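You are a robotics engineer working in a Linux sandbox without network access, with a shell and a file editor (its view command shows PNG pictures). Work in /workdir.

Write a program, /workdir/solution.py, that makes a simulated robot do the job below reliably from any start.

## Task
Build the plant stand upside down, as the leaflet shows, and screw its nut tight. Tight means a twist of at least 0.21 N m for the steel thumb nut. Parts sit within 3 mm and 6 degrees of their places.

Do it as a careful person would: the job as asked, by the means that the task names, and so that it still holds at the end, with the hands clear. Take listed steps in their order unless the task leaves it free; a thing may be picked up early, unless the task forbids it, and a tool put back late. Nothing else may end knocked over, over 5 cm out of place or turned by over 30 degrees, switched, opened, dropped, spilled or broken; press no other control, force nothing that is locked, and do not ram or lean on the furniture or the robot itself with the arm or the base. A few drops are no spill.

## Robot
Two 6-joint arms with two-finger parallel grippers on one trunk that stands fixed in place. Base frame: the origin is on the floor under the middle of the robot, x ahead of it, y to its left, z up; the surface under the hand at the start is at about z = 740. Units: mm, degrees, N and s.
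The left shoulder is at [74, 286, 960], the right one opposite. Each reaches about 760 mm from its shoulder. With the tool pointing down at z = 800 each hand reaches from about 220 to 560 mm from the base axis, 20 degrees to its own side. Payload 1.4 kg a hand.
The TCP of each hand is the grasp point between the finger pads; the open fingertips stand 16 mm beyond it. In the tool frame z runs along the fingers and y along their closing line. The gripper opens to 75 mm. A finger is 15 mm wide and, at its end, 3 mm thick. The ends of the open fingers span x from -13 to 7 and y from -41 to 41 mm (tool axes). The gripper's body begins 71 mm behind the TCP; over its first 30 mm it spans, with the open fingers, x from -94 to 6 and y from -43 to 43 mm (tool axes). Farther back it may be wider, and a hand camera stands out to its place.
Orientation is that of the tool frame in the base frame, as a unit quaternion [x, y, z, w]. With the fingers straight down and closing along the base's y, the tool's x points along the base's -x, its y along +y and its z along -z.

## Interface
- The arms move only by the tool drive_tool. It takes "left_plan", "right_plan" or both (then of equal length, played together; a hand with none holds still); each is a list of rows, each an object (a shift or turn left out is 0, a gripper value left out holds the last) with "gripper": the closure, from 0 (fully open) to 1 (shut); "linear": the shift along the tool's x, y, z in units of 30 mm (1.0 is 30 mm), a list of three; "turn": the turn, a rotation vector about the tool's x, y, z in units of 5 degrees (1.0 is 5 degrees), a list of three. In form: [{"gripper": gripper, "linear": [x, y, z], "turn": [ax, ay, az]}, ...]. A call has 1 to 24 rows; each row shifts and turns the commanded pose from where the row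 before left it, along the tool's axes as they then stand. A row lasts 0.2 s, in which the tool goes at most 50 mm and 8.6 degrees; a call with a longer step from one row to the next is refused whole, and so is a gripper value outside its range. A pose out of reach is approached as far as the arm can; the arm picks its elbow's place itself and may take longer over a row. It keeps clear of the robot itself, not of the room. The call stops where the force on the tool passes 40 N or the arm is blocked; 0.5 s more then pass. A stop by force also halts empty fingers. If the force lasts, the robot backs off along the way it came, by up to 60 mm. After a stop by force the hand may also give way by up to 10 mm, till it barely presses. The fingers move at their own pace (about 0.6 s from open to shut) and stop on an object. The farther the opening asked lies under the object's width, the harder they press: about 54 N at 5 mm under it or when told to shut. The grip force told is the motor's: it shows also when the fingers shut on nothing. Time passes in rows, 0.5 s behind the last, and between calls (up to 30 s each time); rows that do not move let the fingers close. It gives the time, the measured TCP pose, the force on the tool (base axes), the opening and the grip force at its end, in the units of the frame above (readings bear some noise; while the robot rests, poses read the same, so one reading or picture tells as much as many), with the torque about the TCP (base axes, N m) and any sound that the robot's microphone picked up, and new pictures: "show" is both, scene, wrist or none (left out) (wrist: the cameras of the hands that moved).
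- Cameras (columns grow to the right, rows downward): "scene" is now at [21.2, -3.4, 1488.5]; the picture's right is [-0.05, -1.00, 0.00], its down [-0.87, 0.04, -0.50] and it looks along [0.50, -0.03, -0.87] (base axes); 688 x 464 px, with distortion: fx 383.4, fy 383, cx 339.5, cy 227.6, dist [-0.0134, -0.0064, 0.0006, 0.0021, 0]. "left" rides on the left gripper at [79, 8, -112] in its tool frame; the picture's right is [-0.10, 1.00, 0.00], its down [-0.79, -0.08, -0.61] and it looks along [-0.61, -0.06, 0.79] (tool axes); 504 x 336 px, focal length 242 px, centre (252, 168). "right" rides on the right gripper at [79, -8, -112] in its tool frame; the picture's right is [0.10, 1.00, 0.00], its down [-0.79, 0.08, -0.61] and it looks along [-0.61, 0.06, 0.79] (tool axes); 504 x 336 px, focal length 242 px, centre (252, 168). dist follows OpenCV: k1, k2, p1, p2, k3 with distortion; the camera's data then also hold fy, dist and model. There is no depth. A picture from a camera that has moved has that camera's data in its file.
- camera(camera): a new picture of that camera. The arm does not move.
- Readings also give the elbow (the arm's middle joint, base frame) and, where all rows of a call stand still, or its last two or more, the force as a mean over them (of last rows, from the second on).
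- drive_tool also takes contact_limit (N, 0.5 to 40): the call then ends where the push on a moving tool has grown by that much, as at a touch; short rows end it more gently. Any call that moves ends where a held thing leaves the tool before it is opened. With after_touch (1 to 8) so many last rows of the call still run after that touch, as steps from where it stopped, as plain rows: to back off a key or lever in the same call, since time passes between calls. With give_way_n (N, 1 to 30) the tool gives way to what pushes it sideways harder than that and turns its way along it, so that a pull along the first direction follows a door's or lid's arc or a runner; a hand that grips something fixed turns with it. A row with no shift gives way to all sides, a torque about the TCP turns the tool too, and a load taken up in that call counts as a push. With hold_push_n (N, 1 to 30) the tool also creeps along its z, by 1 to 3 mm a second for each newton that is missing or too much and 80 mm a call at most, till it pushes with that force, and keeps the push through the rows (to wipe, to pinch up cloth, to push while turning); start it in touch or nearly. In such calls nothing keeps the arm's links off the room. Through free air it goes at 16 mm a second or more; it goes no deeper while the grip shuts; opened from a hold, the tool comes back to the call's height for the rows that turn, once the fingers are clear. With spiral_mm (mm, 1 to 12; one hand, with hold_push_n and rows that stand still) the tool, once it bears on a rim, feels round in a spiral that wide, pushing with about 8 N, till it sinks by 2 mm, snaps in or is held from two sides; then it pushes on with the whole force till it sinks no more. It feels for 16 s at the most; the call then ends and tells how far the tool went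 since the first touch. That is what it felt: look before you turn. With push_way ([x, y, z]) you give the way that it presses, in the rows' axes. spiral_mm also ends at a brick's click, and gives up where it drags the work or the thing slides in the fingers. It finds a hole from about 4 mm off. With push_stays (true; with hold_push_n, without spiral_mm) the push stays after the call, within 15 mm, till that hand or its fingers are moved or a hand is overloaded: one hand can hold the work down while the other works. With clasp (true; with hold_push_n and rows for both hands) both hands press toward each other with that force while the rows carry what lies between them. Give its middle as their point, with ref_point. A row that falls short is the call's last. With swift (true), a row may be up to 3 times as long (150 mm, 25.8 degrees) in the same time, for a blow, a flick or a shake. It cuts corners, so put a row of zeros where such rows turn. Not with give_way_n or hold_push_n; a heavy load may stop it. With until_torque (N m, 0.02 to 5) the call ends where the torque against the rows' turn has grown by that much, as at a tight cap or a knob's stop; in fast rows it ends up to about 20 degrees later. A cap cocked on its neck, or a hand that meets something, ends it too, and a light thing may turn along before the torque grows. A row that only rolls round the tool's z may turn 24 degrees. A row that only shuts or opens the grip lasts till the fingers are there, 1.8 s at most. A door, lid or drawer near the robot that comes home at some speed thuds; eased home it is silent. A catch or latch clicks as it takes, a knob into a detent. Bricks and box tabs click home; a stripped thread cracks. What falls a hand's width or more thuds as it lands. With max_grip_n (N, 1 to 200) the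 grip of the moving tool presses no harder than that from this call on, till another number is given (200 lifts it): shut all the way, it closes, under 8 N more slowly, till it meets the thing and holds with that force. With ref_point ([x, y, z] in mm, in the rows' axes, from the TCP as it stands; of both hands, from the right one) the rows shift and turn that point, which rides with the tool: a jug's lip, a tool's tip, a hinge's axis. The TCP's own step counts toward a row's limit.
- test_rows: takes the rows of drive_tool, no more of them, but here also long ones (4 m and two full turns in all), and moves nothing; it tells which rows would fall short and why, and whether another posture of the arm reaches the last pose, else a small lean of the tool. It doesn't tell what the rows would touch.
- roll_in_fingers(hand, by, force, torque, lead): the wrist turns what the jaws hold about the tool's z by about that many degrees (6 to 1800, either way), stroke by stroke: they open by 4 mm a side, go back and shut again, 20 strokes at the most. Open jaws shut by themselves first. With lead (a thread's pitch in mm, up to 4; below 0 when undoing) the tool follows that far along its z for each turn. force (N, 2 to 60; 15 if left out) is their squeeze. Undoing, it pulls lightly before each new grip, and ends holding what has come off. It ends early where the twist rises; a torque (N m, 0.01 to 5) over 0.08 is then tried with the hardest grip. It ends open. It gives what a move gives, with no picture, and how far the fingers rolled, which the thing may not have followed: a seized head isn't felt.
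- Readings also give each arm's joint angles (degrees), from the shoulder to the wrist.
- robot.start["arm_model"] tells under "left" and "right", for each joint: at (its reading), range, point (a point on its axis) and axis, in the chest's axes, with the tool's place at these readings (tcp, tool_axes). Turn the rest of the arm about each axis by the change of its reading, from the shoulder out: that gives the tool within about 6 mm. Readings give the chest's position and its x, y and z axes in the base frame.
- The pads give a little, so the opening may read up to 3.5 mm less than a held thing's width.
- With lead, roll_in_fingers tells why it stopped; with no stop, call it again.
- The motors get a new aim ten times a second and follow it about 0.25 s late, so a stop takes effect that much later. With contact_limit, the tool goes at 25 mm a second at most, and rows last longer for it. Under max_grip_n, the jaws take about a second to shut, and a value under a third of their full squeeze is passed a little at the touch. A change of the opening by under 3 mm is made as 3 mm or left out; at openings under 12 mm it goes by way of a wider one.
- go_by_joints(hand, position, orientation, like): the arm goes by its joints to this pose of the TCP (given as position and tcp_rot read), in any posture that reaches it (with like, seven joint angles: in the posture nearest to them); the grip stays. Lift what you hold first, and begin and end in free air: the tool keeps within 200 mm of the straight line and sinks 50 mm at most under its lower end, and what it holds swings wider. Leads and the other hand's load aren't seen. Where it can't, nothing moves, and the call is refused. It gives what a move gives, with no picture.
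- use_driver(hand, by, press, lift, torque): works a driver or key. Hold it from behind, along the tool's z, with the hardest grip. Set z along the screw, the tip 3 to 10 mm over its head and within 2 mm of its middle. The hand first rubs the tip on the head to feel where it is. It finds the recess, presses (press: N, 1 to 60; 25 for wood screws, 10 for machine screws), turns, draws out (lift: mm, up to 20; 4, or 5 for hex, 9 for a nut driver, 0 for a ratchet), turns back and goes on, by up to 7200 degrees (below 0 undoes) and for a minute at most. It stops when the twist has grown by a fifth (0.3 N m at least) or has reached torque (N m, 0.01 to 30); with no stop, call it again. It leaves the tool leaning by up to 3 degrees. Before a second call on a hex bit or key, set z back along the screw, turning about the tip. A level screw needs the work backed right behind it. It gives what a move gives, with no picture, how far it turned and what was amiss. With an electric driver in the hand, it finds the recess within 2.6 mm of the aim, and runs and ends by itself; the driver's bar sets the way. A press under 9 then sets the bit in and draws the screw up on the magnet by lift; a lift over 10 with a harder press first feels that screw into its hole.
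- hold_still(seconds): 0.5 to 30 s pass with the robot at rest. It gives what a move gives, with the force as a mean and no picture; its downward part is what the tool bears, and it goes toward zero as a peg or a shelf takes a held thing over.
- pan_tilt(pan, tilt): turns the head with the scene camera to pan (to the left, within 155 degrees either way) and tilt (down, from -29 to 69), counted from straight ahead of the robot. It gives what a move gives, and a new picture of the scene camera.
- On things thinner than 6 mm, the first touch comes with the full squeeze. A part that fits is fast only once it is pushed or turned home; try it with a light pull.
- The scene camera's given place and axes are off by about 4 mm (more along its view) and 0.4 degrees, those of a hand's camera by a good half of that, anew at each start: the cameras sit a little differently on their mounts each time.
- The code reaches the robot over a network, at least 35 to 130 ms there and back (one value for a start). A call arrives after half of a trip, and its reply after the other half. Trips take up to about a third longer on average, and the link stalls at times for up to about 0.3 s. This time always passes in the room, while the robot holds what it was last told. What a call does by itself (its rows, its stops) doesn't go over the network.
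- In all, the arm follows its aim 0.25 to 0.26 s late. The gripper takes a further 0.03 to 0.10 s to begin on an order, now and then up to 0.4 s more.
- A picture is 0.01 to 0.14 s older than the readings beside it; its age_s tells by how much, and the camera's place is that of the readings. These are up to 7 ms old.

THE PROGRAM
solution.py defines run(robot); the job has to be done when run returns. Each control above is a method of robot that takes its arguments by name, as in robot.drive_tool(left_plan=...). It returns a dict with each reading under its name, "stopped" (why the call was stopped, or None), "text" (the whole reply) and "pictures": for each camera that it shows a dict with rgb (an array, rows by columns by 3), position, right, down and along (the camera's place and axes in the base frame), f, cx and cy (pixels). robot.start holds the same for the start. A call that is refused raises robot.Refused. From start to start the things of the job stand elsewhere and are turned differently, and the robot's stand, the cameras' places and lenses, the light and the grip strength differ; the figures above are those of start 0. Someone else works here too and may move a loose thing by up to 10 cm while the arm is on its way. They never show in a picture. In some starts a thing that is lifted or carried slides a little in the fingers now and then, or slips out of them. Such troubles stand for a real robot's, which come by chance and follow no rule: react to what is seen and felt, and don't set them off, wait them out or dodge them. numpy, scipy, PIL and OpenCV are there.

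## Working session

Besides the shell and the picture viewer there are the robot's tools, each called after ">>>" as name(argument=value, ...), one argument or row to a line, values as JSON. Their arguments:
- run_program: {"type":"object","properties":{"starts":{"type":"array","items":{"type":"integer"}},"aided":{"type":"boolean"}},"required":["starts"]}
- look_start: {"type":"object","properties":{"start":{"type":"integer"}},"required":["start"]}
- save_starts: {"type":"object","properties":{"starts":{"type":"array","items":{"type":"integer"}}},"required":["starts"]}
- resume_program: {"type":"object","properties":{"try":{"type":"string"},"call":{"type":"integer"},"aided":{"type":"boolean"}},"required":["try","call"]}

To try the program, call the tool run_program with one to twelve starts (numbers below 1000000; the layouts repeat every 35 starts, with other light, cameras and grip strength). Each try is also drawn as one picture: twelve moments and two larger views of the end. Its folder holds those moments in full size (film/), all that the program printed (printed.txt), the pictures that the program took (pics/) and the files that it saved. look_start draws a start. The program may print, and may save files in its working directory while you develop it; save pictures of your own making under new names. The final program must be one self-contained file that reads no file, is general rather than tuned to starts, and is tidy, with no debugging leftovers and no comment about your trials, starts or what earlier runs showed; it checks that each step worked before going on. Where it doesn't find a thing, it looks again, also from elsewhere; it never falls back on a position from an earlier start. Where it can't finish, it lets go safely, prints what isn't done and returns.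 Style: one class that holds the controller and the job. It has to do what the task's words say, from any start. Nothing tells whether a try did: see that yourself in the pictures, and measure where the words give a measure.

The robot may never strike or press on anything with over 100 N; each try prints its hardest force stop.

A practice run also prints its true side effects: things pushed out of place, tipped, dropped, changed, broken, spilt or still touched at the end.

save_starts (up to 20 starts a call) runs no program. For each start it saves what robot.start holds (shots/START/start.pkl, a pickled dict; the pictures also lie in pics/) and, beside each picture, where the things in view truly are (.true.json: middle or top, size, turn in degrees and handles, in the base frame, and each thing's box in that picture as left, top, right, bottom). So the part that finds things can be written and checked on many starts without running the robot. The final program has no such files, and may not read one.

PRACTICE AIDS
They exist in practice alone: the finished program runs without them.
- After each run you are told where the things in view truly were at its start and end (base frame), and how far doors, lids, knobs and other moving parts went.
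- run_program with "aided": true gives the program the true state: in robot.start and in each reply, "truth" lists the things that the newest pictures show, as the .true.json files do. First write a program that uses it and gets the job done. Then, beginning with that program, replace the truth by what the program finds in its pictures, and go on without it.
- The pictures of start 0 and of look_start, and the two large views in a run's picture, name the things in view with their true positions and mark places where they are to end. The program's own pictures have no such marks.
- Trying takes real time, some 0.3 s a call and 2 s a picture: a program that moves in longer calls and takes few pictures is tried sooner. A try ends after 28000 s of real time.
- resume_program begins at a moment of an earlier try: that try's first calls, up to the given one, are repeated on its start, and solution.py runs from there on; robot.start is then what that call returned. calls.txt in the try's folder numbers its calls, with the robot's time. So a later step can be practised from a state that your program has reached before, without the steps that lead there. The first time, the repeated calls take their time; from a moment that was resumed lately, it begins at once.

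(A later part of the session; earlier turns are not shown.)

```bash
cd /workdir; cat p/10_geometry.py p/20_shapes.py p/25_hand.py
```

```text
"""Builds the plant stand upside down and screws its nut tight.

The parts are found by colour and measured by fitting their outlines to the edges in the pictures.
One Kalman filter holds the parts' places together with the errors of the arms and the cameras.
Poses are 4 x 4 matrices in mm. Angles are degrees, except in twists (shift, then rotation vector).
"""
import heapq

import cv2
import numpy as np
from scipy.spatial.transform import Rotation


# ---------------------------------------------------------------- poses

def unit(v):
    v = np.asarray(v, float)
    return v / (np.linalg.norm(v, axis=-1, keepdims=True) + 1e-12)


def identity(shape=()):
    return np.broadcast_to(np.eye(4), shape + (4, 4)).copy()


def shift(x=0.0, y=0.0, z=0.0):
    T = identity(np.broadcast(x, y, z).shape)
    T[..., 0, 3], T[..., 1, 3], T[..., 2, 3] = x, y, z
    return T


def turn(axis, angle):
    angle = np.radians(angle)
    i, j = (axis + 1) % 3, (axis + 2) % 3
    T = identity(np.shape(angle))
    T[..., i, i] = T[..., j, j] = np.cos(angle)
    T[..., j, i], T[..., i, j] = np.sin(angle), -np.sin(angle)
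    return T


def rx(angle):
    return turn(0, angle)


def ry(angle):
    return turn(1, angle)


def rz(angle):
    return turn(2, angle)


def frame(rotation, position=(0, 0, 0)):
    T = np.eye(4)
    T[:3, :3], T[:3, 3] = rotation, position
    return T


def inv(T):
    return np.linalg.inv(T)


def apply(T, points):
    """The points as moved by a pose, or by each pose of a stack."""
    points = np.asarray(points, float)
    return points @ np.swapaxes(T[..., :3, :3], -1, -2) + (T[:3, 3] if T.ndim == 2 else T[..., None, :3, 3])


def motion(step):
    return frame(cv2.Rodrigues(np.asarray(step[3:], float))[0], step[:3])


def twist(T):
    return np.r_[T[:3, 3], Rotation.from_matrix(T[:3, :3]).as_rotvec()]


def adjoint(T):
    """Carries a twist from the axes of T to the axes that T is given in."""
    R = T[:3, :3]
    return np.block([[R, np.cross(T[:3, 3], R.T).T], [np.zeros((3, 3)), R]])


def spread(mm, degrees):
    """The covariance of a twist with these standard deviations (one for all three axes, or one each)."""
    return np.diag(np.r_[np.broadcast_to(mm, 3), np.radians(np.broadcast_to(degrees, 3))] ** 2)


def turned(T, covariance):
    """A covariance given along the outer axes, as seen along the axes of T."""
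    R = np.kron(np.eye(2), T[:3, :3])
    return R.T @ covariance @ R


def heading(T):
    return np.degrees(np.arctan2(T[..., 1, 0], T[..., 0, 0]))


def tilt(T):
    return np.degrees(np.arccos(np.clip(T[..., 2, 2], -1, 1)))


def angle_of(T):
    return np.degrees(np.arccos(np.clip((np.trace(T, axis1=-2, axis2=-1) - 2) / 2, -1, 1)))


def wrap(angle, period=360):
    return (angle + period / 2) % period - period / 2


def grid(*axes):
    return [a.ravel() for a in np.meshgrid(*axes, indexing='ij')]


def between(A, B, mm, degrees):
    """Poses on the straight way from A (left out) to B, in steps no longer than given."""
    step = twist(inv(A) @ B)
    count = int(max(np.linalg.norm(step[:3]) / mm, np.degrees(np.linalg.norm(step[3:])) / degrees)) + 1
    return np.array([A @ motion(step * i / count) for i in range(1, count + 1)])


# ---------------------------------------------------------------- arms

SIDE = {'left': 1.0, 'right': -1.0}
OTHER = {'left': 'right', 'right': 'left'}
DOWN = ry(180)
JOINT_RANGE = np.array([[-148, -88, 25, -88, 2, -118], [173, 118, 175, 88, 178, 118]])
JOINT_PLAY = np.array([0.13, 0, 0, 0, 0.08, 0])
JOINT_DRAG = np.array([0.13, 0.2, 0.2, 0.18, 0.17, 0.17])
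JOINT_STIFFNESS = np.array([80, 80, 80, 10, 10, 10])  # N m per radian
MOUNT = {'left': shift(79.5, 7.8, -112.85) @ rz(95.6) @ rx(-37.74),
         'right': shift(79.55, -7.8, -111.2) @ rz(84.43) @ rx(-37.74)}


def shoulder(hand):
    return shift(60, 300 * SIDE[hand], 960)


def links(hand, q):
    """The frames behind the six joints and the tool's frame, for joint angles or a stack of them."""
    s = SIDE[hand]
    q = np.moveaxis(np.asarray(q, float), -1, 0)
    steps = [shoulder(hand) @ rz(-s * q[0]), shift(20) @ ry(q[1]), shift(z=264) @ ry(q[2]),
             shift(-60, 0, 245) @ ry(q[3]), shift(z=74) @ rx(-s * q[4]), ry(q[5]),
             shift(44, -166.3 * s) @ rx(90 * s)]
    for i in range(1, 7):
        steps[i] = steps[i - 1] @ steps[i]
    return steps


def screws(hand, q):
    """The twist of the tool, in base axes, for a degree at each joint."""
    s = SIDE[hand]
    axes = [(0, 0, -s), (0, 1, 0), (0, 1, 0), (0, 1, 0), (-s, 0, 0), (0, 1, 0)]
    return np.radians([adjoint(T)[:, 3:] @ axis for T, axis in zip(links(hand, q), axes)]).T


def bend(hand, q, point, force, torque=(0, 0, 0)):
    """The degrees by which the joints' aims must lead for the tool to exert a force at a point and a torque (N m)."""
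    moment = np.cross(apply(links(hand, q)[6], point), force) + 1000 * np.asarray(torque)
    return np.degrees(np.degrees(np.r_[force, moment] @ screws(hand, q)) / 1000 / JOINT_STIFFNESS)


def levers(hand, q):
    """How far the hand stands out from each joint that its weight bends, as a share of the reach."""
    frames = links(hand, q)
    middle = (frames[6] @ shift(-44, 0, -100))[..., :3, 3]
    result = np.zeros(np.shape(q))
    for i in (1, 2, 3):
        result[..., i] = ((middle - frames[i][..., :3, 3]) * frames[0][..., :3, 0]).sum(-1) / 500
    return result


def joints_for(hand, T):
    """The joint angles for a tool pose or a stack of them. Out of reach, the elbow comes out straight."""
    s = SIDE[hand]
    x, z = T[..., :3, 0], T[..., :3, 2]
    wrist = T[..., :3, 3] - 166.3 * z - 44 * x - shoulder(hand)[:3, 3]
    bearing = np.arctan2(wrist[..., 1], wrist[..., 0])
    plane = rz(np.degrees(bearing))
    outward, across = plane[..., :3, 0], plane[..., :3, 1]
    pitch = (np.arctan2((z * outward).sum(-1), z[..., 2]) + np.pi / 4) % (2 * np.pi) - np.pi / 4
    q5 = np.arccos(np.clip(-s * (z * across).sum(-1), -1, 1))
    r = np.hypot(wrist[..., 0], wrist[..., 1]) - 20 - 74 * np.sin(pitch)
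    h = wrist[..., 2] - 74 * np.cos(pitch)
    upper, fore = 264.0, np.hypot(60, 245)
    bend = np.arccos(np.clip((r * r + h * h - upper ** 2 - fore ** 2) / (2 * upper * fore), -1, 1))
    q2 = np.arctan2(r, h) - np.arctan2(fore * np.sin(bend), upper + fore * np.cos(bend))
    q3 = bend + np.arctan2(60, 245)
    plain = (plane @ ry(np.degrees(pitch)))[..., :3, 0]
    q6 = -s * np.arctan2((np.cross(plain, x) * z).sum(-1), (plain * x).sum(-1))
    return np.degrees(np.stack([-s * bearing, q2, q3, pitch - q2 - q3, q5, q6], -1))


def joint_room(q):
    """Degrees left to the nearest end of a joint's range."""
    return np.minimum(q - JOINT_RANGE[0], JOINT_RANGE[1] - q).min(-1)


def tool_reading(reply, hand):
    return frame(Rotation.from_quat(reply[hand + '_tcp_rot']).as_matrix(), reply[hand + '_position'])


def camera_reading(picture):
    axes = np.array([picture['right'], picture['down'], picture['along']], float).T
    return frame(Rotation.from_matrix(axes).as_matrix(), picture['position'])


# ---------------------------------------------------------------- shapes
# A mesh holds edges, the normals of the two faces at each edge, and triangles.
# A solid is a box with rounded upright edges: its pose, its half sizes and the rounding.

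def loft(rings):
    """A closed mesh through rings of equally many points."""
    V = np.asarray(rings, float)
    following = np.roll(V, -1, 1)
    caps = [-np.cross(V[0], following[0]).sum(0), np.cross(V[-1], following[-1]).sum(0)]
    if caps[1] @ (V[-1] - V[-2]).mean(0) < caps[0] @ (V[1] - V[0]).mean(0):
        return loft(V[:, ::-1])

    def capped(middle, first, last):
        return np.concatenate([np.broadcast_to(first, V[:1].shape), middle, np.broadcast_to(last, V[:1].shape)])

    def rows(*sets):
        return np.concatenate([np.stack(s, 2).reshape(-1, len(s), 3) for s in sets])

    N = unit(capped(np.cross(following[1:] - V[:-1], V[1:] - following[:-1]), *caps))
    W = capped(V, V[0].mean(0), V[-1].mean(0))
    X = np.roll(W, -1, 1)
    return {'edges': rows((V, following), (V[:-1], V[1:])),
            'normals': rows((N[:-1], N[1:]), (np.roll(N[1:-1], 1, 1), N[1:-1])),
            'faces': rows((W[1:-1], X[1:-1], X[2:]), (W[:-2], X[1:-1], W[1:-1]))}


def ring(radius, z, count=12, x=0.0):
    a = np.arange(count) * 2 * np.pi / count
    radius *= 1 + (np.pi / count) ** 2 / 3
    return np.c_[x + radius * np.cos(a), radius * np.sin(a), np.full(count, z)]


def rectangle(x0, x1, y0, y1, z):
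    return np.array([[x1, y1, z], [x0, y1, z], [x0, y0, z], [x1, y0, z]], float)


def square(half, z):
    return rectangle(-half, half, -half, half, z)


def lathe(profile, count=24, x=0.0):
    return loft([ring(radius, z, count, x) for radius, z in profile])


def box(x0, x1, y0, y1, z0, z1):
    return loft([rectangle(x0, x1, y0, y1, z) for z in (z0, z1)])


def rim(points, normal, closed=True):
    """The rim of a hole in a face with this normal."""
    edges = np.stack([points, np.roll(points, -1, 0)], 1).astype(float)[:None if closed else -1]
    return {'edges': edges, 'normals': np.tile([normal, np.zeros(3)], (len(edges), 1, 1)),
            'faces': np.zeros((0, 3, 3))}


def join(*meshes):
    return {key: np.concatenate([mesh[key] for mesh in meshes]) for key in meshes[0]}


def placed(T, mesh):
    return {'edges': apply(T, mesh['edges']), 'normals': mesh['normals'] @ T[:3, :3].T,
            'faces': apply(T, mesh['faces'])}


def skin(mesh, spacing):
    """Points about this far apart all over a mesh, its corners first."""
    weights = np.array([(i, j, 14 - i - j) for i in range(15) for j in range(15 - i)]) / 14
    points = np.concatenate([mesh['faces'].reshape(-1, 3), (weights @ mesh['faces']).reshape(-1, 3)])
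    return points[np.unique(np.round(points / spacing), axis=0, return_index=True)[1]]


def block(x0, x1, y0, y1, z0, z1, rounding=0.0, pose=np.eye(4)):
    return (pose @ shift((x0 + x1) / 2, (y0 + y1) / 2, (z0 + z1) / 2),
            np.array([x1 - x0, y1 - y0, z1 - z0]) / 2, rounding)


def post(radius, z0, z1, x=0.0, pose=np.eye(4)):
    return block(x - radius, x + radius, -radius, radius, z0, z1, radius, pose)


def corners(solid):
    """The lower and the upper ring of a solid."""
    pose, half, rounding = solid
    angle = np.radians(np.arange(16) * 22.5 + 11.25 if rounding else np.arange(4) * 90 + 45)
    around = np.c_[np.cos(angle), np.sin(angle)]
    around = np.sign(around) * (half[:2] - rounding) + around * rounding
    return apply(pose, [np.c_[around, np.full(len(around), z)] for z in (-half[2], half[2])])


def distance(points, solids, far=60.0):
    """The signed distance of each point from the nearest solid, or far if that is less."""
    result = np.full(len(points), far, float)
    x, y, z = np.ascontiguousarray(points.T)
    for pose, half, rounding in solids:
        (cx, cy, cz), (ex, ey, ez) = pose[:3, 3], np.abs(pose[:3, :3]) @ half + far
        near = np.flatnonzero(np.abs(z - cz) < ez)
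        near = near[(np.abs(x[near] - cx) < ex) & (np.abs(y[near] - cy) < ey)]
        out = np.abs((points[near] - pose[:3, 3]) @ pose[:3, :3]) - half + [rounding, rounding, 0]
        side = signed_length(out[:, 0], out[:, 1]) - rounding
        result[near] = np.minimum(result[near], signed_length(side, out[:, 2]))
    return result


def signed_length(a, b):
    return np.hypot(np.maximum(a, 0), np.maximum(b, 0)) + np.minimum(np.maximum(a, b), 0)


# ---------------------------------------------------------------- the kit
# Each thing's frame lies in the middle of its underside. A leg's lies at the foot of its dovetail's
# neck, with x along the leg. The board's lies on its upper face, with x away from the robot.

UP = np.array([0.0, 0.0, 1.0])
BOARD_THICKNESS = 12.0
ROD_TIP = 173.0
LEG_LOWER = [(0, 0), (8.8, 1.6), (17.6, 4.0), (27.1, 7.5), (35.4, 14.6), (44.5, 24.4), (53.1, 38.5),
             (60.3, 53.9), (66.5, 68.4), (74.8, 79.5), (83.9, 87.3), (88.0, 97.3)]
LEG_UPPER = [(0, 39.2), (6.0, 39.2), (12.1, 39.2), (18.5, 39.7), (24.9, 42.8), (32.9, 49.4), (39.5, 59.0),
             (46.1, 70.3), (52.1, 82.0), (58.0, 90.0), (66.2, 97.3), (74.0, 97.3)]


def pillar_mesh():
    def around(points, z):
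        return np.concatenate([apply(rz(90 * k), [(x, y, z) for x, y in points]) for k in range(4)])

    side = [(24.05, -12), (24.05, -3.8), (13.85, -6.9), (13.85, 6.9), (24.05, 3.8), (24.05, 12)]
    head = loft([around([side[0], side[-1]], z) for z in (81, 127)])
    below = head['edges'][:, :, 2].min(1) < 126
    head['edges'], head['normals'] = head['edges'][below], head['normals'][below]
    slot = rim([(24, -3.8, 127), (24, -3.8, 87), (24, 3.8, 87), (24, 3.8, 127)], (1, 0, 0), closed=False)
    tenon = loft([square(10.5, -0.3), square(12, 2.8), square(12, 15.7)])
    shaft = lathe([(19.9, 15.7), (19.9, 21.7), (14, 26.6), (13.4, 33), (14.4, 40), (17.7, 52), (19.3, 64), (15.3, 73),
                   (15.4, 81)])
    return join(head, rim(around(side, 127), UP), *[placed(rz(90 * k), slot) for k in range(4)],
                rim(ring(4.3, 127), UP), rim(ring(4.3, -0.3), -UP), tenon, shaft)


def leg_mesh():
    body = loft([[(a, -6.8, b), (a, 6.8, b), (c, 6.8, d), (c, -6.8, d)] for (a, b), (c, d) in zip(LEG_LOWER, LEG_UPPER)])
    dovetail = loft([[(0, -neck, z), (0, neck, z), (-length, wide, z), (-length, -wide, z)]
                     for z, neck, wide, length in ((-0.2, 2, 5.4, 9.9), (2.8, 3.5, 6.8, 10.95), (39.5, 3.5, 6.8, 10.95))])
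    return join(body, dovetail)


def leg_solids():
    solids = [block(-11, 0, -7, 7, 0, 39.5)]
    for i in range(0, 11, 2):
        (x, z), (a, b), angle = cv2.minAreaRect(np.float32(LEG_LOWER[i:i + 3] + LEG_UPPER[i:i + 3]))
        solids.append(block(-a / 2, a / 2, -7, 7, -b / 2, b / 2, pose=shift(x, 0, z) @ ry(-angle)))
    return solids


def board_mesh():
    ends = rectangle(-160, 160, -400, 400, 0)
    border = np.concatenate([np.linspace(ends[i - 1], ends[i], 10, endpoint=False) for i in range(4)])
    return loft([border - BOARD_THICKNESS * UP, border])


MESH = {
    'top': join(lathe([(83.1, 0), (86.85, 4.1), (86.8, 8.9), (80.8, 15.7)], 72),
                lathe([(3.8, 15.7), (3.8, ROD_TIP - 2), (3, ROD_TIP)], 12),
                *[lathe([(3.75, 15.7), (3.75, 26), (3, 29)], 12, x) for x in (-48, 48)]),
    'cleat': join(box(-65, 65, -22, 22, 0, 18),
                  *[rim(hole, UP * way) for z, way in ((18, 1), (0, -1))
                    for hole in (square(12.2, z), ring(4.25, z, x=48), ring(4.25, z, x=-48))]),
    'pillar': pillar_mesh(),
    'leg': leg_mesh(),
    'plate': join(lathe([(30, 0), (30, 2.9)], 40), lathe([(10.45, 2.9), (10.45, 12)]), rim(ring(4, 12), UP),
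                  rim(ring(4, 0), -UP)),
    'nut': join(lathe([(14.85, 0), (14.85, 17)], 32), rim(ring(3.6, 17), UP), rim(ring(3.6, 0), -UP)),
    'board': board_mesh(),
    'rack': join(box(-43, 43, -117, 117, 0, 3.7), box(-39, -14.8, -114, 114, 3.7, 32),
                 box(18.9, 27.5, -114, 114, 3.7, 21.4)),
    'socket': join(box(-45, 45, -45, 45, 0, 4), box(-30, 30, -30, 30, 4, 22), rim(square(12.7, 22), UP)),
}
SOLIDS = {
    'top': [post(86.7, 0, 16), post(3.8, 16, ROD_TIP), post(3.8, 16, 29, 48), post(3.8, 16, 29, -48)],
    'cleat': [block(-65, 65, -22, 22, 0, 18)],
    'pillar': [block(-12, 12, -12, 12, 0, 16), post(19.9, 16, 24), post(14.5, 24, 45), post(18, 45, 81),
               block(-24, 24, -24, 24, 81, 127, 20)],
    'leg': leg_solids(),
    'plate': [post(30, 0, 2.9), post(10.45, 2.9, 12)],
    'nut': [post(14.85, 0, 17)],
    'board': [block(-160, 160, -400, 400, -BOARD_THICKNESS, 0)],
    'rack': [block(-43, 43, -117, 117, 0, 3.7), block(-39, -14.8, -114, 114, 0, 32),
             block(18.9, 27.5, -114, 114, 0, 21.4)],
    'socket': [block(-45, 45, -45, 45, 0, 4), block(-30, 30, -30, 30, 0, 22)],
}
SKIN = {kind: skin(mesh, 8) for kind, mesh in MESH.items()}
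WEIGHT = {'top': 2.8, 'cleat': 0.6, 'pillar': 0.8, 'leg': 0.3, 'plate': 0.9, 'nut': 0.85}
LEGS = ['leg1', 'leg2', 'leg3', 'leg4']
PARTS = ['top', 'cleat', 'pillar', *LEGS, 'plate', 'nut']
HOLDERS = {'rack': shift(-1, -254), 'socket': shift(80, 290)}
IN_RACK = {leg: shift(-14.3, 84 - 56 * i, 9.5) @ ry(0.7) for i, leg in enumerate(LEGS)}
TABLE = block(-900, 900, -1200, 1200, -100, -BOARD_THICKNESS)
BACKDROP = [block(0, 600, y0, y1, 0, 290, pose=shift(x, 0, -BOARD_THICKNESS) @ ry(12))
            for x, y0, y1 in ((192, -900, 240), (300, 240, 450), (215, 450, 1200))]


def kind_of(name):
    return name.rstrip('1234')


# ---------------------------------------------------------------- the robot's body
# A finger's sections, from its tip to its root: z, the two ends in x, and the inner and outer face in y.

FINGER = np.array([(14.5, -5.3, 6.3, 0, 2.4), (1.6, -16.3, 6.3, -0.15, 4.6), (-13.4, -29.8, 6.3, 0.7, 7.5),
                   (-33.4, -47.9, 6.3, 2, 16.1), (-56.4, -86, 6.3, 3.4, 25.5)])
FINGER_BULK = np.array([(16, -11, 7, 0, 3.5), (1.6, -18, 7.3, 0, 5.6), (-13.4, -31, 7.5, 0, 8.7),
                        (-33.4, -50, 7.5, 0, 17.5), (-56.4, -90, 7.5, 0, 27), (-70, -90, 7.5, 0, 28)])
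FULL_OPENING = 75.0
PALM = block(-94, 8, -50, 50, -100, -57)
MOTOR = post(33, -200, -100, -44)
STALK = block(-15, 85, -10, 10, -140, -122)
ARM_SOLIDS = [post(48, -110, 45), post(48, -45, 305), block(-98, 35, -42, 42, -35, 275, 35), post(42, -35, 112)]
ARM_BALLS = [(1, 50, [(0, 0, 130), (0, 0, 200), (0, 0, 264)]),
             (2, 48, [(-45, 0, 30), (-60, 0, 85), (-60, 0, 140), (-60, 0, 195), (-60, 0, 245)]),
             (3, 45, [(0, 0, 37), (0, 0, 74)])]
TRUNK = [block(-200, 150, -426, 426, 700, 856), post(32, 856, 1500, -59)]
HAND_BALLS = np.array([(x, y * side, z, radius) for side in (1, -1) for x, y, z, radius in
                       ((-5, 33, -5, 27), (-9, 45, -57, 31), (-72, 45, -63, 32), (83, 5, -125, 26))]
                      + [(-44, 0, -131, 40), (-53, 0, -186, 40)])


def finger_mesh(opening, side, sections):
    return loft([rectangle(x0, x1, side * (opening / 2 + inner), side * (opening / 2 + outer), z)
                 for z, x0, x1, inner, outer in sections])


def fingers_mesh(opening, sections):
    return join(finger_mesh(opening, 1, sections), finger_mesh(opening, -1, sections))


def lens_solid(hand):
    return block(-14, 14, -14, 14, -24, 2, pose=MOUNT[hand])


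def finger_solids(opening):
    return [block(root[1], root[2], *sorted((s * opening / 2, s * (opening / 2 + root[4]))), root[0], tip[0])
            for tip, root in zip(FINGER_BULK, FINGER_BULK[1:]) for s in (1, -1)]


def moved_solids(T, solids):
    return [(T @ pose, half, rounding) for pose, half, rounding in solids]


def faces_of(solids):
    return np.concatenate([loft(corners(solid))['faces'] for solid in solids])


FINGER_SKIN = np.r_[rectangle(-11, 7, 0, 3.5, 16), skin(finger_mesh(0, 1, FINGER_BULK), 8)]
BODY_SKIN = {hand: skin({'faces': faces_of([PALM, MOTOR, STALK, lens_solid(hand)])}, 13) for hand in SIDE}


def hand_skin(hand, opening):
    finger = FINGER_SKIN + [0, opening / 2, 0]
    return np.r_[finger, finger * [1, -1, 1], BODY_SKIN[hand]]


def body_room(hand, q):
    """For each row of joint readings: how far the hand is from where the robot stops it short of its own body."""
    frames = links(hand, q)
    balls = apply(frames[6], HAND_BALLS[:, :3])
    fixed = distance(balls.reshape(-1, 3), TRUNK + [post(41, -110, 20, pose=shoulder(hand))], 90).reshape(len(q), -1)
    on_arm = apply(inv(frames[1]) @ frames[6], HAND_BALLS[:, :3])
    upper_arm = np.linalg.norm(on_arm - np.clip(on_arm[..., 2:], 0, 264) * UP, axis=2) - 38
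    return (np.minimum(fixed, upper_arm) - HAND_BALLS[:, 3]).min(1)
```

```bash
cd /workdir; cat p/30_vision.py p/35_colour.py p/37_grasps.py
```

```text
# ---------------------------------------------------------------- edges in pictures

def project(picture, points):
    """The pixels of points given in the camera's axes."""
    xy = points[..., :2] / np.maximum(points[..., 2:], 1e-3)
    if 'dist' in picture:
        k1, k2, p1, p2, k3 = picture['dist']
        a, b, r = xy[..., 0], xy[..., 1], np.minimum((xy ** 2).sum(-1), 2.0)
        gain = 1 + r * (k1 + r * (k2 + r * k3))
        xy = np.stack([a * gain + 2 * p1 * a * b + p2 * (r + 2 * a * a),
                       b * gain + p1 * (r + 2 * b * b) + 2 * p2 * a * b], -1)
    return xy * [picture['f'], picture.get('fy', picture['f'])] + [picture['cx'] - 0.5, picture['cy'] - 0.5]


def ray(picture, pixel):
    """The direction of a pixel in the camera's axes."""
    direction = UP.copy()
    for _ in range(6):
        direction[:2] += (pixel - project(picture, direction)) / picture['f']
    return unit(direction)


def in_picture(picture, pixels, border=2):
    rows, columns = picture['rgb'].shape[:2]
    return (pixels > border).all(-1) & (pixels < [columns - 1 - border, rows - 1 - border]).all(-1)


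def hidden(points, faces, slack=0.6):
    """Which points lie behind one of the triangles, all in the camera's axes."""
    if not len(points):
        return np.zeros(0, bool)
    seen = points[:, :2] / points[:, 2:]
    flat = faces[..., :2] / np.maximum(faces[..., 2:], 1e-3)
    faces = faces[(flat.max(1) > seen.min(0)).all(1) & (flat.min(1) < seen.max(0)).all(1)]
    sides = np.stack([np.cross(faces[:, i - 2], faces[:, i - 1]) for i in range(3)])
    volume = (sides[0] * faces[:, 0]).sum(1)
    sides = np.float32(sides[:, volume < -1e-6] / volume[volume < -1e-6, None])
    nearer = np.float32(points - slack * unit(points))
    a, b, c = (nearer @ side.T for side in sides)
    return ((a >= 0) & (b >= 0) & (c >= 0) & (a + b + c > 1)).any(1)


def outline(picture, mesh, T, screen, spacing=2.5):
    """Points on the visible edges of a mesh that stands at T before the camera, behind the triangles of screen."""
    edges, normals = apply(T, mesh['edges']), mesh['normals'] @ T[:3, :3].T
    middle, run = edges.mean(1), edges[:, 1] - edges[:, 0]
    facing = -(normals * unit(middle)[:, None]).sum(2)
    border = facing.prod(1) < 0
    crease = (normals.prod(1).sum(1) < 0.8) & (facing.max(1) > 0.12)
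    steps = np.linalg.norm(np.cross(run, middle), axis=1) / np.maximum((middle ** 2).sum(1), 3600)
    steps *= picture['f'] / spacing
    count = np.maximum(np.round(steps), 1).astype(int) * ((border | crease) & (steps > 0.05))
    edge = np.repeat(np.arange(len(edges)), count)
    share = (np.arange(len(edge)) - (np.cumsum(count) - count)[edge] + 0.5) / count[edge]
    points = edges[edge, 0] + run[edge] * share[:, None]
    keep = (points[:, 2] > 20) & in_picture(picture, project(picture, points))
    keep[keep] = ~hidden(points[keep], np.concatenate([screen, apply(T, mesh['faces'])]))
    edge, points = edge[keep], points[keep]
    pixels = project(picture, points)
    across = unit(project(picture, points + 1e-3 * run[edge]) - pixels)[:, ::-1] * [1, -1]
    outward = project(picture, points + 1e-2 * normals[edge].sum(1)) - pixels
    across *= np.where((across * outward).sum(1) < 0, -1, 1)[:, None]
    nudges = [apply(T @ motion(1e-5 * step) @ inv(T), points) for step in np.eye(6)]
    slopes = ((project(picture, np.array(nudges)) - pixels) * across).sum(2).T / 1e-5
    return {'pixels': pixels, 'across': across, 'slopes': slopes, 'border': border[edge],
            'weight': np.minimum(steps[edge] / count[edge], 1)}


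def edges_near(picture, line, reach, count):
    """The strongest edges across each point of an outline: their offsets, strengths and signs."""
    if 'smooth' not in picture:
        picture['smooth'] = cv2.GaussianBlur(np.float32(picture['rgb']), (0, 0), 0.6)
    offsets = np.arange(-reach - 1, reach + 1.01, 0.5)
    along = line['across'][:, ::-1] * [-1, 1]
    colours = 0
    for aside in (-1, 0, 1):
        at = np.float32((line['pixels'] + aside * along)[:, None] + offsets[:, None] * line['across'][:, None])
        colours += cv2.remap(picture['smooth'], at, None, cv2.INTER_CUBIC, borderMode=cv2.BORDER_REPLICATE) / 3
    change = colours[:, 2:] - colours[:, :-2]
    size = np.linalg.norm(change, axis=2)
    peaks = size[:, 1:-1] * (size[:, 1:-1] >= size[:, :-2]) * (size[:, 1:-1] > size[:, 2:])
    row, best = np.arange(len(size))[:, None], np.argsort(-peaks, 1)[:, :count]
    before, at_peak, after = size[row, best], size[row, best + 1], size[row, best + 2]
    finer = np.clip(0.25 * (before - after) / np.minimum(before - 2 * at_peak + after, -1e-6), -0.25, 0.25)
    return offsets[best + 2] + finer, peaks[row, best], np.tanh(change[row, best + 1].sum(2) / 30)


def sharpness(strength):
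    return strength ** 2 / (strength ** 2 + 64)


def coarse_step(picture, line, mean, covariance, rng, count=500):
    """The twist, within its spread, that lays the most of an outline on edges. Found by sampling."""
    slopes, weight = line['slopes'], line['weight']
    root = np.linalg.cholesky(covariance + 1e-14 * np.eye(6))
    power, axes = np.linalg.eigh((slopes @ root).T * weight @ (slopes @ root) / weight.sum())
    basis, scale = root @ axes[:, power > 0.05], np.sqrt(power[power > 0.05])
    width = np.sqrt(power.sum())
    reach = int(min(3 * width + 2 + np.abs(slopes @ mean).mean(), 26))
    offset, strength, _ = edges_near(picture, line, reach, 6)
    steps = np.arange(-reach - 8, reach + 8.01, 0.5, dtype=np.float32)
    effect, start = np.float32(slopes @ basis).T, np.float32(slopes @ mean - steps[0])
    tries = rng.normal(size=(4 * count, len(scale)))
    tries[0] = 0
    for blur in np.geomspace(np.clip(width / 3, 0.9, 3.5), 0.9, 6):
        table = (sharpness(strength)[..., None] * np.exp(-(steps - offset[..., None]) ** 2 / (2 * blur ** 2))).max(1)
        cells = np.clip(((np.float32(tries) @ effect + start) * 2 + 0.5).astype(np.int32), 0, len(steps) - 1)
        score = 0.3 * table[np.arange(len(table)), cells] @ weight - 0.5 * (tries ** 2).sum(1)
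        best = tries[np.argsort(-score)[:30]]
        jitter = rng.normal(size=(count, len(scale))) * np.minimum(blur / scale / np.sqrt(len(scale)), 0.6)
        tries = np.r_[best, best[rng.integers(30, size=count)] + jitter]
    return mean + basis @ best[0]


def fit_outline(picture, mesh, expected, covariance, screen, rng, spacing=2.5):
    """Fits a mesh to a picture, from its expected pose before the camera. None if too little of it shows.

    Gives the pose, what the picture alone tells about the twist to it (as information matrix and vector),
    the share of the outline that lies on edges, and the outline's length in points.
    """
    T, prior = expected, inv(covariance + 1e-14 * np.eye(6))
    for stage in range(4):
        line = outline(picture, mesh, T, screen, spacing)
        slopes, weight, back = line['slopes'], line['weight'], twist(inv(T) @ expected)
        if weight.sum() < 6:
            return None
        width = np.sqrt(weight @ ((slopes @ covariance) * slopes).sum(1) / weight.sum())
        if stage < 2 and width * 0.25 ** stage > 0.9:
            T = T @ motion(coarse_step(picture, line, np.zeros(6), covariance * 0.0625 ** stage, rng))
            continue
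        offsets, strengths, signs = edges_near(picture, line, 3, 3)
        rows, step = np.arange(len(weight)), np.zeros(10)
        design = np.c_[slopes, line['across'], line['border'], np.zeros(len(rows))]
        for tolerance in (1.1, 0.9, 0.7, 0.6, 0.6):
            miss = offsets - (design @ step)[:, None]
            liking = np.minimum(strengths, 40) * (strengths > 4) * np.exp(-miss ** 2 / (2 * tolerance ** 2))
            pick = liking.argmax(1)
            trust = weight * liking[rows, pick] / (liking.sum(1) + 6)
            trust *= 4 / (1 + trust.sum() / 200)
            design[:, 9] = signs[rows, pick]
            # The last four unknowns take up errors that the whole outline shares: shift, swelling and glare.
            matrix = design.T * trust @ design + np.diag(np.r_[np.zeros(6), 70, 70, 60, 40])
            vector = design.T * trust @ offsets[rows, pick]
            step = np.linalg.solve(matrix + np.pad(prior, (0, 4)), vector + np.pad(prior @ back, (0, 4)))
        T = T @ motion(step[:6])
        if np.abs(slopes @ step[:6]).max() < 0.8:
            break
    shared = matrix[:6, 6:] @ inv(matrix[6:, 6:])
    information = matrix[:6, :6] - shared @ matrix[6:, :6]
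    on_edge = (sharpness(strengths) * np.exp(-(offsets - (design @ step)[:, None]) ** 2 / 1.3)).max(1)
    return {'pose': T, 'information': information, 'vector': vector[:6] - shared @ vector[6:] - information @ back,
            'support': weight @ on_edge / weight.sum(), 'length': weight.sum(),
            'surprise': (step[:6] - back) @ prior @ (step[:6] - back)}


def evidence(fit):
    """How strongly a fit speaks for its pose."""
    return max(fit['length'] * (fit['support'] - 0.35), 0) if fit else 0


# ---------------------------------------------------------------- colours and resting poses

def colour_features(rgb):
    """Red over green, blue over green and brightness, as logarithms."""
    red, green, blue = np.moveaxis(np.log(np.float32(rgb) + 8), -1, 0)
    return np.stack([red - green, blue - green, green], -1)


def ramp(value, zero, one):
    return np.clip((value - zero) / (one - zero), 0, 1)


def sample(image, pixels):
    return image[np.round(pixels[..., 1]).astype(int), np.round(pixels[..., 0]).astype(int)]


def tint_map(kind, picture, board_colour, pixels_per_mm):
    """How well each pixel's colour, taken relative to the board's, suits a kind of part: 0 to 1."""
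    features = colour_features(cv2.GaussianBlur(picture['rgb'], (0, 0), 0.6))
    red, blue, light = np.moveaxis(features - board_colour, -1, 0)
    if kind in ('top', 'pillar'):
        return ramp(red - 0.12 * np.clip(-light, -0.5, 0), 0.33, 0.45) * ramp(light, -1.5, -0.9) * ramp(blue, -0.7, -0.5)
    if kind == 'leg':
        return ramp(red, 0.15, 0.27) * ramp(light, -0.2, -0.6)
    window = 2 * int(pixels_per_mm * {'cleat': 80, 'plate': 70, 'nut': 36}[kind]) + 1
    ground = colour_features(cv2.medianBlur(picture['rgb'], min(window, 151)))
    odd = ramp(np.linalg.norm((features - ground) * [1, 1, 0.22], axis=-1), 0.05, 0.13) * ramp(red, 0.03, 0.09)
    if kind == 'cleat':
        return odd * ramp(red, 0.42, 0.32) * ramp(light, -0.1, 0.3) * ramp(blue, -0.45, -0.3)
    if kind == 'plate':
        return odd * np.maximum(ramp(blue + 0.8 * red, 0.05, -0.1), 0.75 * ramp(light, 0.3, 0.55))
    return odd * ramp(red, 0.34, 0.26) * ramp(blue, -0.22, -0.12)


def cover(picture, solids):
    """A mask of the pixels that solids, given in the camera's axes, cover."""
    image = np.zeros(picture['rgb'].shape[:2], np.uint8)
    for solid in solids:
        points = corners(solid).reshape(-1, 3)
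        points = points[points[:, 2] > 15]
        if len(points) > 2:
            hull = cv2.convexHull(np.int32(np.clip(project(picture, points), -3000, 3000) * 16))
            cv2.fillConvexPoly(image, hull, 1, shift=4)
    return image


def overlap(mask, tint, free, reach):
    """Slides a silhouette by up to reach pixels to where it holds the most tint and has the least around it."""
    u, v, width, height = cv2.boundingRect(mask)
    if min(width, height) < 3:
        return 0, np.zeros(2)
    band = max(min(width, height) // 7, 2)
    inside = np.float32(np.pad(mask[v:v + height, u:u + width], band))
    around = cv2.dilate(inside, np.ones((2 * band + 1, 2 * band + 1))) - inside
    tint, free = (np.float32(np.pad(image, band + reach)[v:v + height + 2 * (band + reach),
                                                         u:u + width + 2 * (band + reach)]) for image in (tint, free))

    def mean(template):
        shown = cv2.matchTemplate(free, template, cv2.TM_CCORR)
        return cv2.matchTemplate(tint, template, cv2.TM_CCORR) / np.maximum(shown, 0.6 * template.sum())

    score = mean(inside) - mean(around)
    row, column = np.unravel_index(score.argmax(), score.shape)
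    return score[row, column], np.array([column, row]) - reach


def padded(picture, border):
    """A picture with a black border."""
    return {**picture, 'rgb': np.pad(picture['rgb'], ((border, border), (border, border), (0, 0))),
            'cx': picture['cx'] + border, 'cy': picture['cy'] + border}


def halved(picture):
    """A picture at half its size."""
    small = {key: picture[key] / 2 for key in ('f', 'fy', 'cx', 'cy') if key in picture}
    return {**small, 'rgb': cv2.resize(picture['rgb'], None, fx=0.5, fy=0.5, interpolation=cv2.INTER_AREA)}


# How each part can rest: its pose on a flat surface, and the turn after which its silhouette repeats.
RESTS = {
    'top': [(np.eye(4), 0)],
    'cleat': [(np.eye(4), 180), (shift(0, 9, 22) @ rx(90), 180)],
    'pillar': [(np.eye(4), 0), (shift(-70, 0, 18.6) @ ry(86.3), 360), (shift(z=127) @ rx(180), 0)],
    'leg': [(shift(-35, 45, 7) @ rx(90), 360), (shift(-35, -45, 7) @ rx(-90), 360)],
    'plate': [(np.eye(4), 0), (shift(z=12) @ rx(180), 0)],
    'nut': [(np.eye(4), 0), (shift(-8.5, 0, 14.85) @ ry(90), 180)],
}
# The turn about its own axis after which a part with a round silhouette looks the same again.
SPIN = {'top': 180, 'pillar': 90}
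MIDDLE = {kind: points.mean(0) for kind, points in SKIN.items()}


def supported(kind, local, eye):
    """The ways a part seen from eye at this pose on the board's plane may lie: on the board, beside it or across
    its edge. Each comes with the spread of its height and tilt."""
    middle = apply(local, MIDDLE[kind])
    axis = np.argmax(np.abs(middle[:2]) - [160, 400])
    outward = np.eye(3)[axis] * np.sign(middle[axis])
    edge, lower = outward * (160, 400)[axis], shift(z=-BOARD_THICKNESS)
    points = apply(local, SKIN[kind])
    foot = (points[points[:, 2] < BOARD_THICKNESS] - edge) @ outward
    lean = np.arcsin(BOARD_THICKNESS / max(foot.max(), 18))
    tipped = shift(*edge) @ motion(np.r_[0, 0, 0, np.cross(UP, outward) * lean]) @ shift(*-edge)
    ways = []
    for change in (np.eye(4), lower, tipped):
        now = apply(change, middle)
        sight = eye + (middle - eye) * (now[2] - eye[2]) / (middle[2] - eye[2])
        beyond, moved = (sight - edge) @ outward, foot + (sight - middle) @ outward
        if change is lower:
            possible = moved.min() > -7
        elif change is tipped:
            possible = beyond > -7 and moved.min() < 4
        else:
            possible = beyond < 7
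        if possible:
            ways.append((shift(*(sight - now)) @ change @ local, change is tipped))
    unsure = len(ways) > 1 or tilt(local) > 20
    return [(pose, 5 if unsure or leans else 0.3, np.degrees(lean) / 3 if leans else 3 if unsure else 0.25)
            for pose, leans in ways]


# ---------------------------------------------------------------- grasps and seats

def pinch(x, lowest, bearing, lean):
    """Tool poses on a part: the pads' ends are centred over x, the lowest corner of a fingertip is at a height,
    and the fingers lean toward a bearing, with the camera behind them."""
    angle = np.radians(lean)
    drop = 6 * np.cos(angle) + np.maximum(7 * np.sin(angle), -9 * np.sin(angle))
    return shift(x, 0, lowest + drop) @ rz(bearing) @ ry(-lean) @ DOWN @ shift(z=-10)


def grasps_of(kind):
    """The ways to hold a kind of part: tool poses in its frame, the widths held, and what each way costs."""
    around = np.arange(0, 360, 15)
    if kind == 'top':
        bearing, lean = grid(around, np.arange(0, 51, 10))
        return pinch(0, 150, bearing, lean), np.full(len(lean), 7.6), lean / 60
    if kind == 'cleat':
        x, bearing, lean = grid(np.arange(-54, 55, 6), [0, 180], np.arange(-30, 46, 5))
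        return pinch(x, 3, bearing, lean), np.full(len(x), 44), np.abs(x) / 25 + np.abs(lean) / 60
    if kind == 'pillar':
        bearing, lean = grid(np.arange(0, 360, 45), np.arange(0, 111, 5))
        tools = shift(z=101) @ rz(bearing) @ ry(-lean) @ DOWN @ shift(3, 0, -4)
        return tools, np.where(bearing % 90, 51, 48), np.abs(lean - 35) / 50
    if kind == 'leg':
        x, depth, lean = grid([19, 23, 27, 32, 37], [38, 33, 28, 23], [10, 14, 18, 22, 26, 30])
        by_faces = pinch(x, np.interp(x, *np.transpose(LEG_UPPER)) - depth, 0, lean)
        costs = (38 - depth) / 25 + ramp(x, 28, 48) + np.abs(lean - 18) / 20
        side, bearing, lean = grid([90, -90], [0, 180], np.arange(-30, 61, 10))
        by_edges = shift(15, 0, 21.3) @ ry(-7) @ rx(side) @ pinch(0, -4.5, bearing, lean)
        return (np.r_[by_faces, by_edges], np.r_[np.full(len(x), 14), np.full(len(side), 36.5)],
                np.r_[costs, 4 + np.abs(lean) / 60])
    bearing, lean = grid(around, np.arange(0, 46, 5))
    if kind == 'plate':
        return pinch(0, 4, bearing, lean), np.full(len(lean), 20.9), lean / 25
    return pinch(0, 3, bearing, lean), np.full(len(lean), 29.7), lean / 30


GRASPS = {kind: grasps_of(kind) for kind in RESTS}
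ROUND = ('top', 'plate', 'nut')

# Where each part belongs: on which part, in which poses, and how far above these it first meets the stand.
SEATS = {
    'cleat': ('top', shift(z=15.8) @ rz(np.array([0, 180])), ROD_TIP - 15.8),
    'pillar': ('top', shift(z=17.9) @ rz(np.arange(0, 360, 90)), ROD_TIP - 17.9),
    'leg': ('pillar', rz(np.arange(0, 360, 90)) @ shift(25.0, 0, 87.2), 39.8),
    'plate': ('top', shift(z=144.9) @ rz(np.arange(0, 360, 15)), ROD_TIP - 144.9),
    'nut': ('top', shift(z=156.9) @ rz(np.arange(0, 360, 15)), ROD_TIP - 156.9),
}


def backed_off(tools, mm):
    """Tool poses drawn back from a grasp, half along the fingers and half upward."""
    return shift(*np.moveaxis(mm * unit(UP - tools[..., :3, 2]), -1, 0)) @ tools


def opening_for(kind, width):
    return min(width + (20 if kind == 'leg' else 26), FULL_OPENING)


GATES = {kind: 13.2 if kind == 'cleat' else depth for kind, (_, _, depth) in SEATS.items()}
WATCHED = {'cleat': [(48, 0, 18), (-48, 0, 18), (0, 0, 18)], 'pillar': [(0, 0, 0), (0, 0, 25), (0, 0, -10)],
           'leg': [(-6, 0, 0), (-6, 0, 30), (-24, 0, 0), (30, 0, 15)], 'plate': [(0, 0, 0), (0, 0, -20)],
           'nut': [(0, 0, 0), (0, 0, -10)]}
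EASY = {'cleat': 3.0, 'pillar': 1.3, 'leg': 1.5, 'plate': 1.6, 'nut': 1.2}


def level(T):
    return shift(T[0, 3], T[1, 3]) @ rz(heading(T))
```

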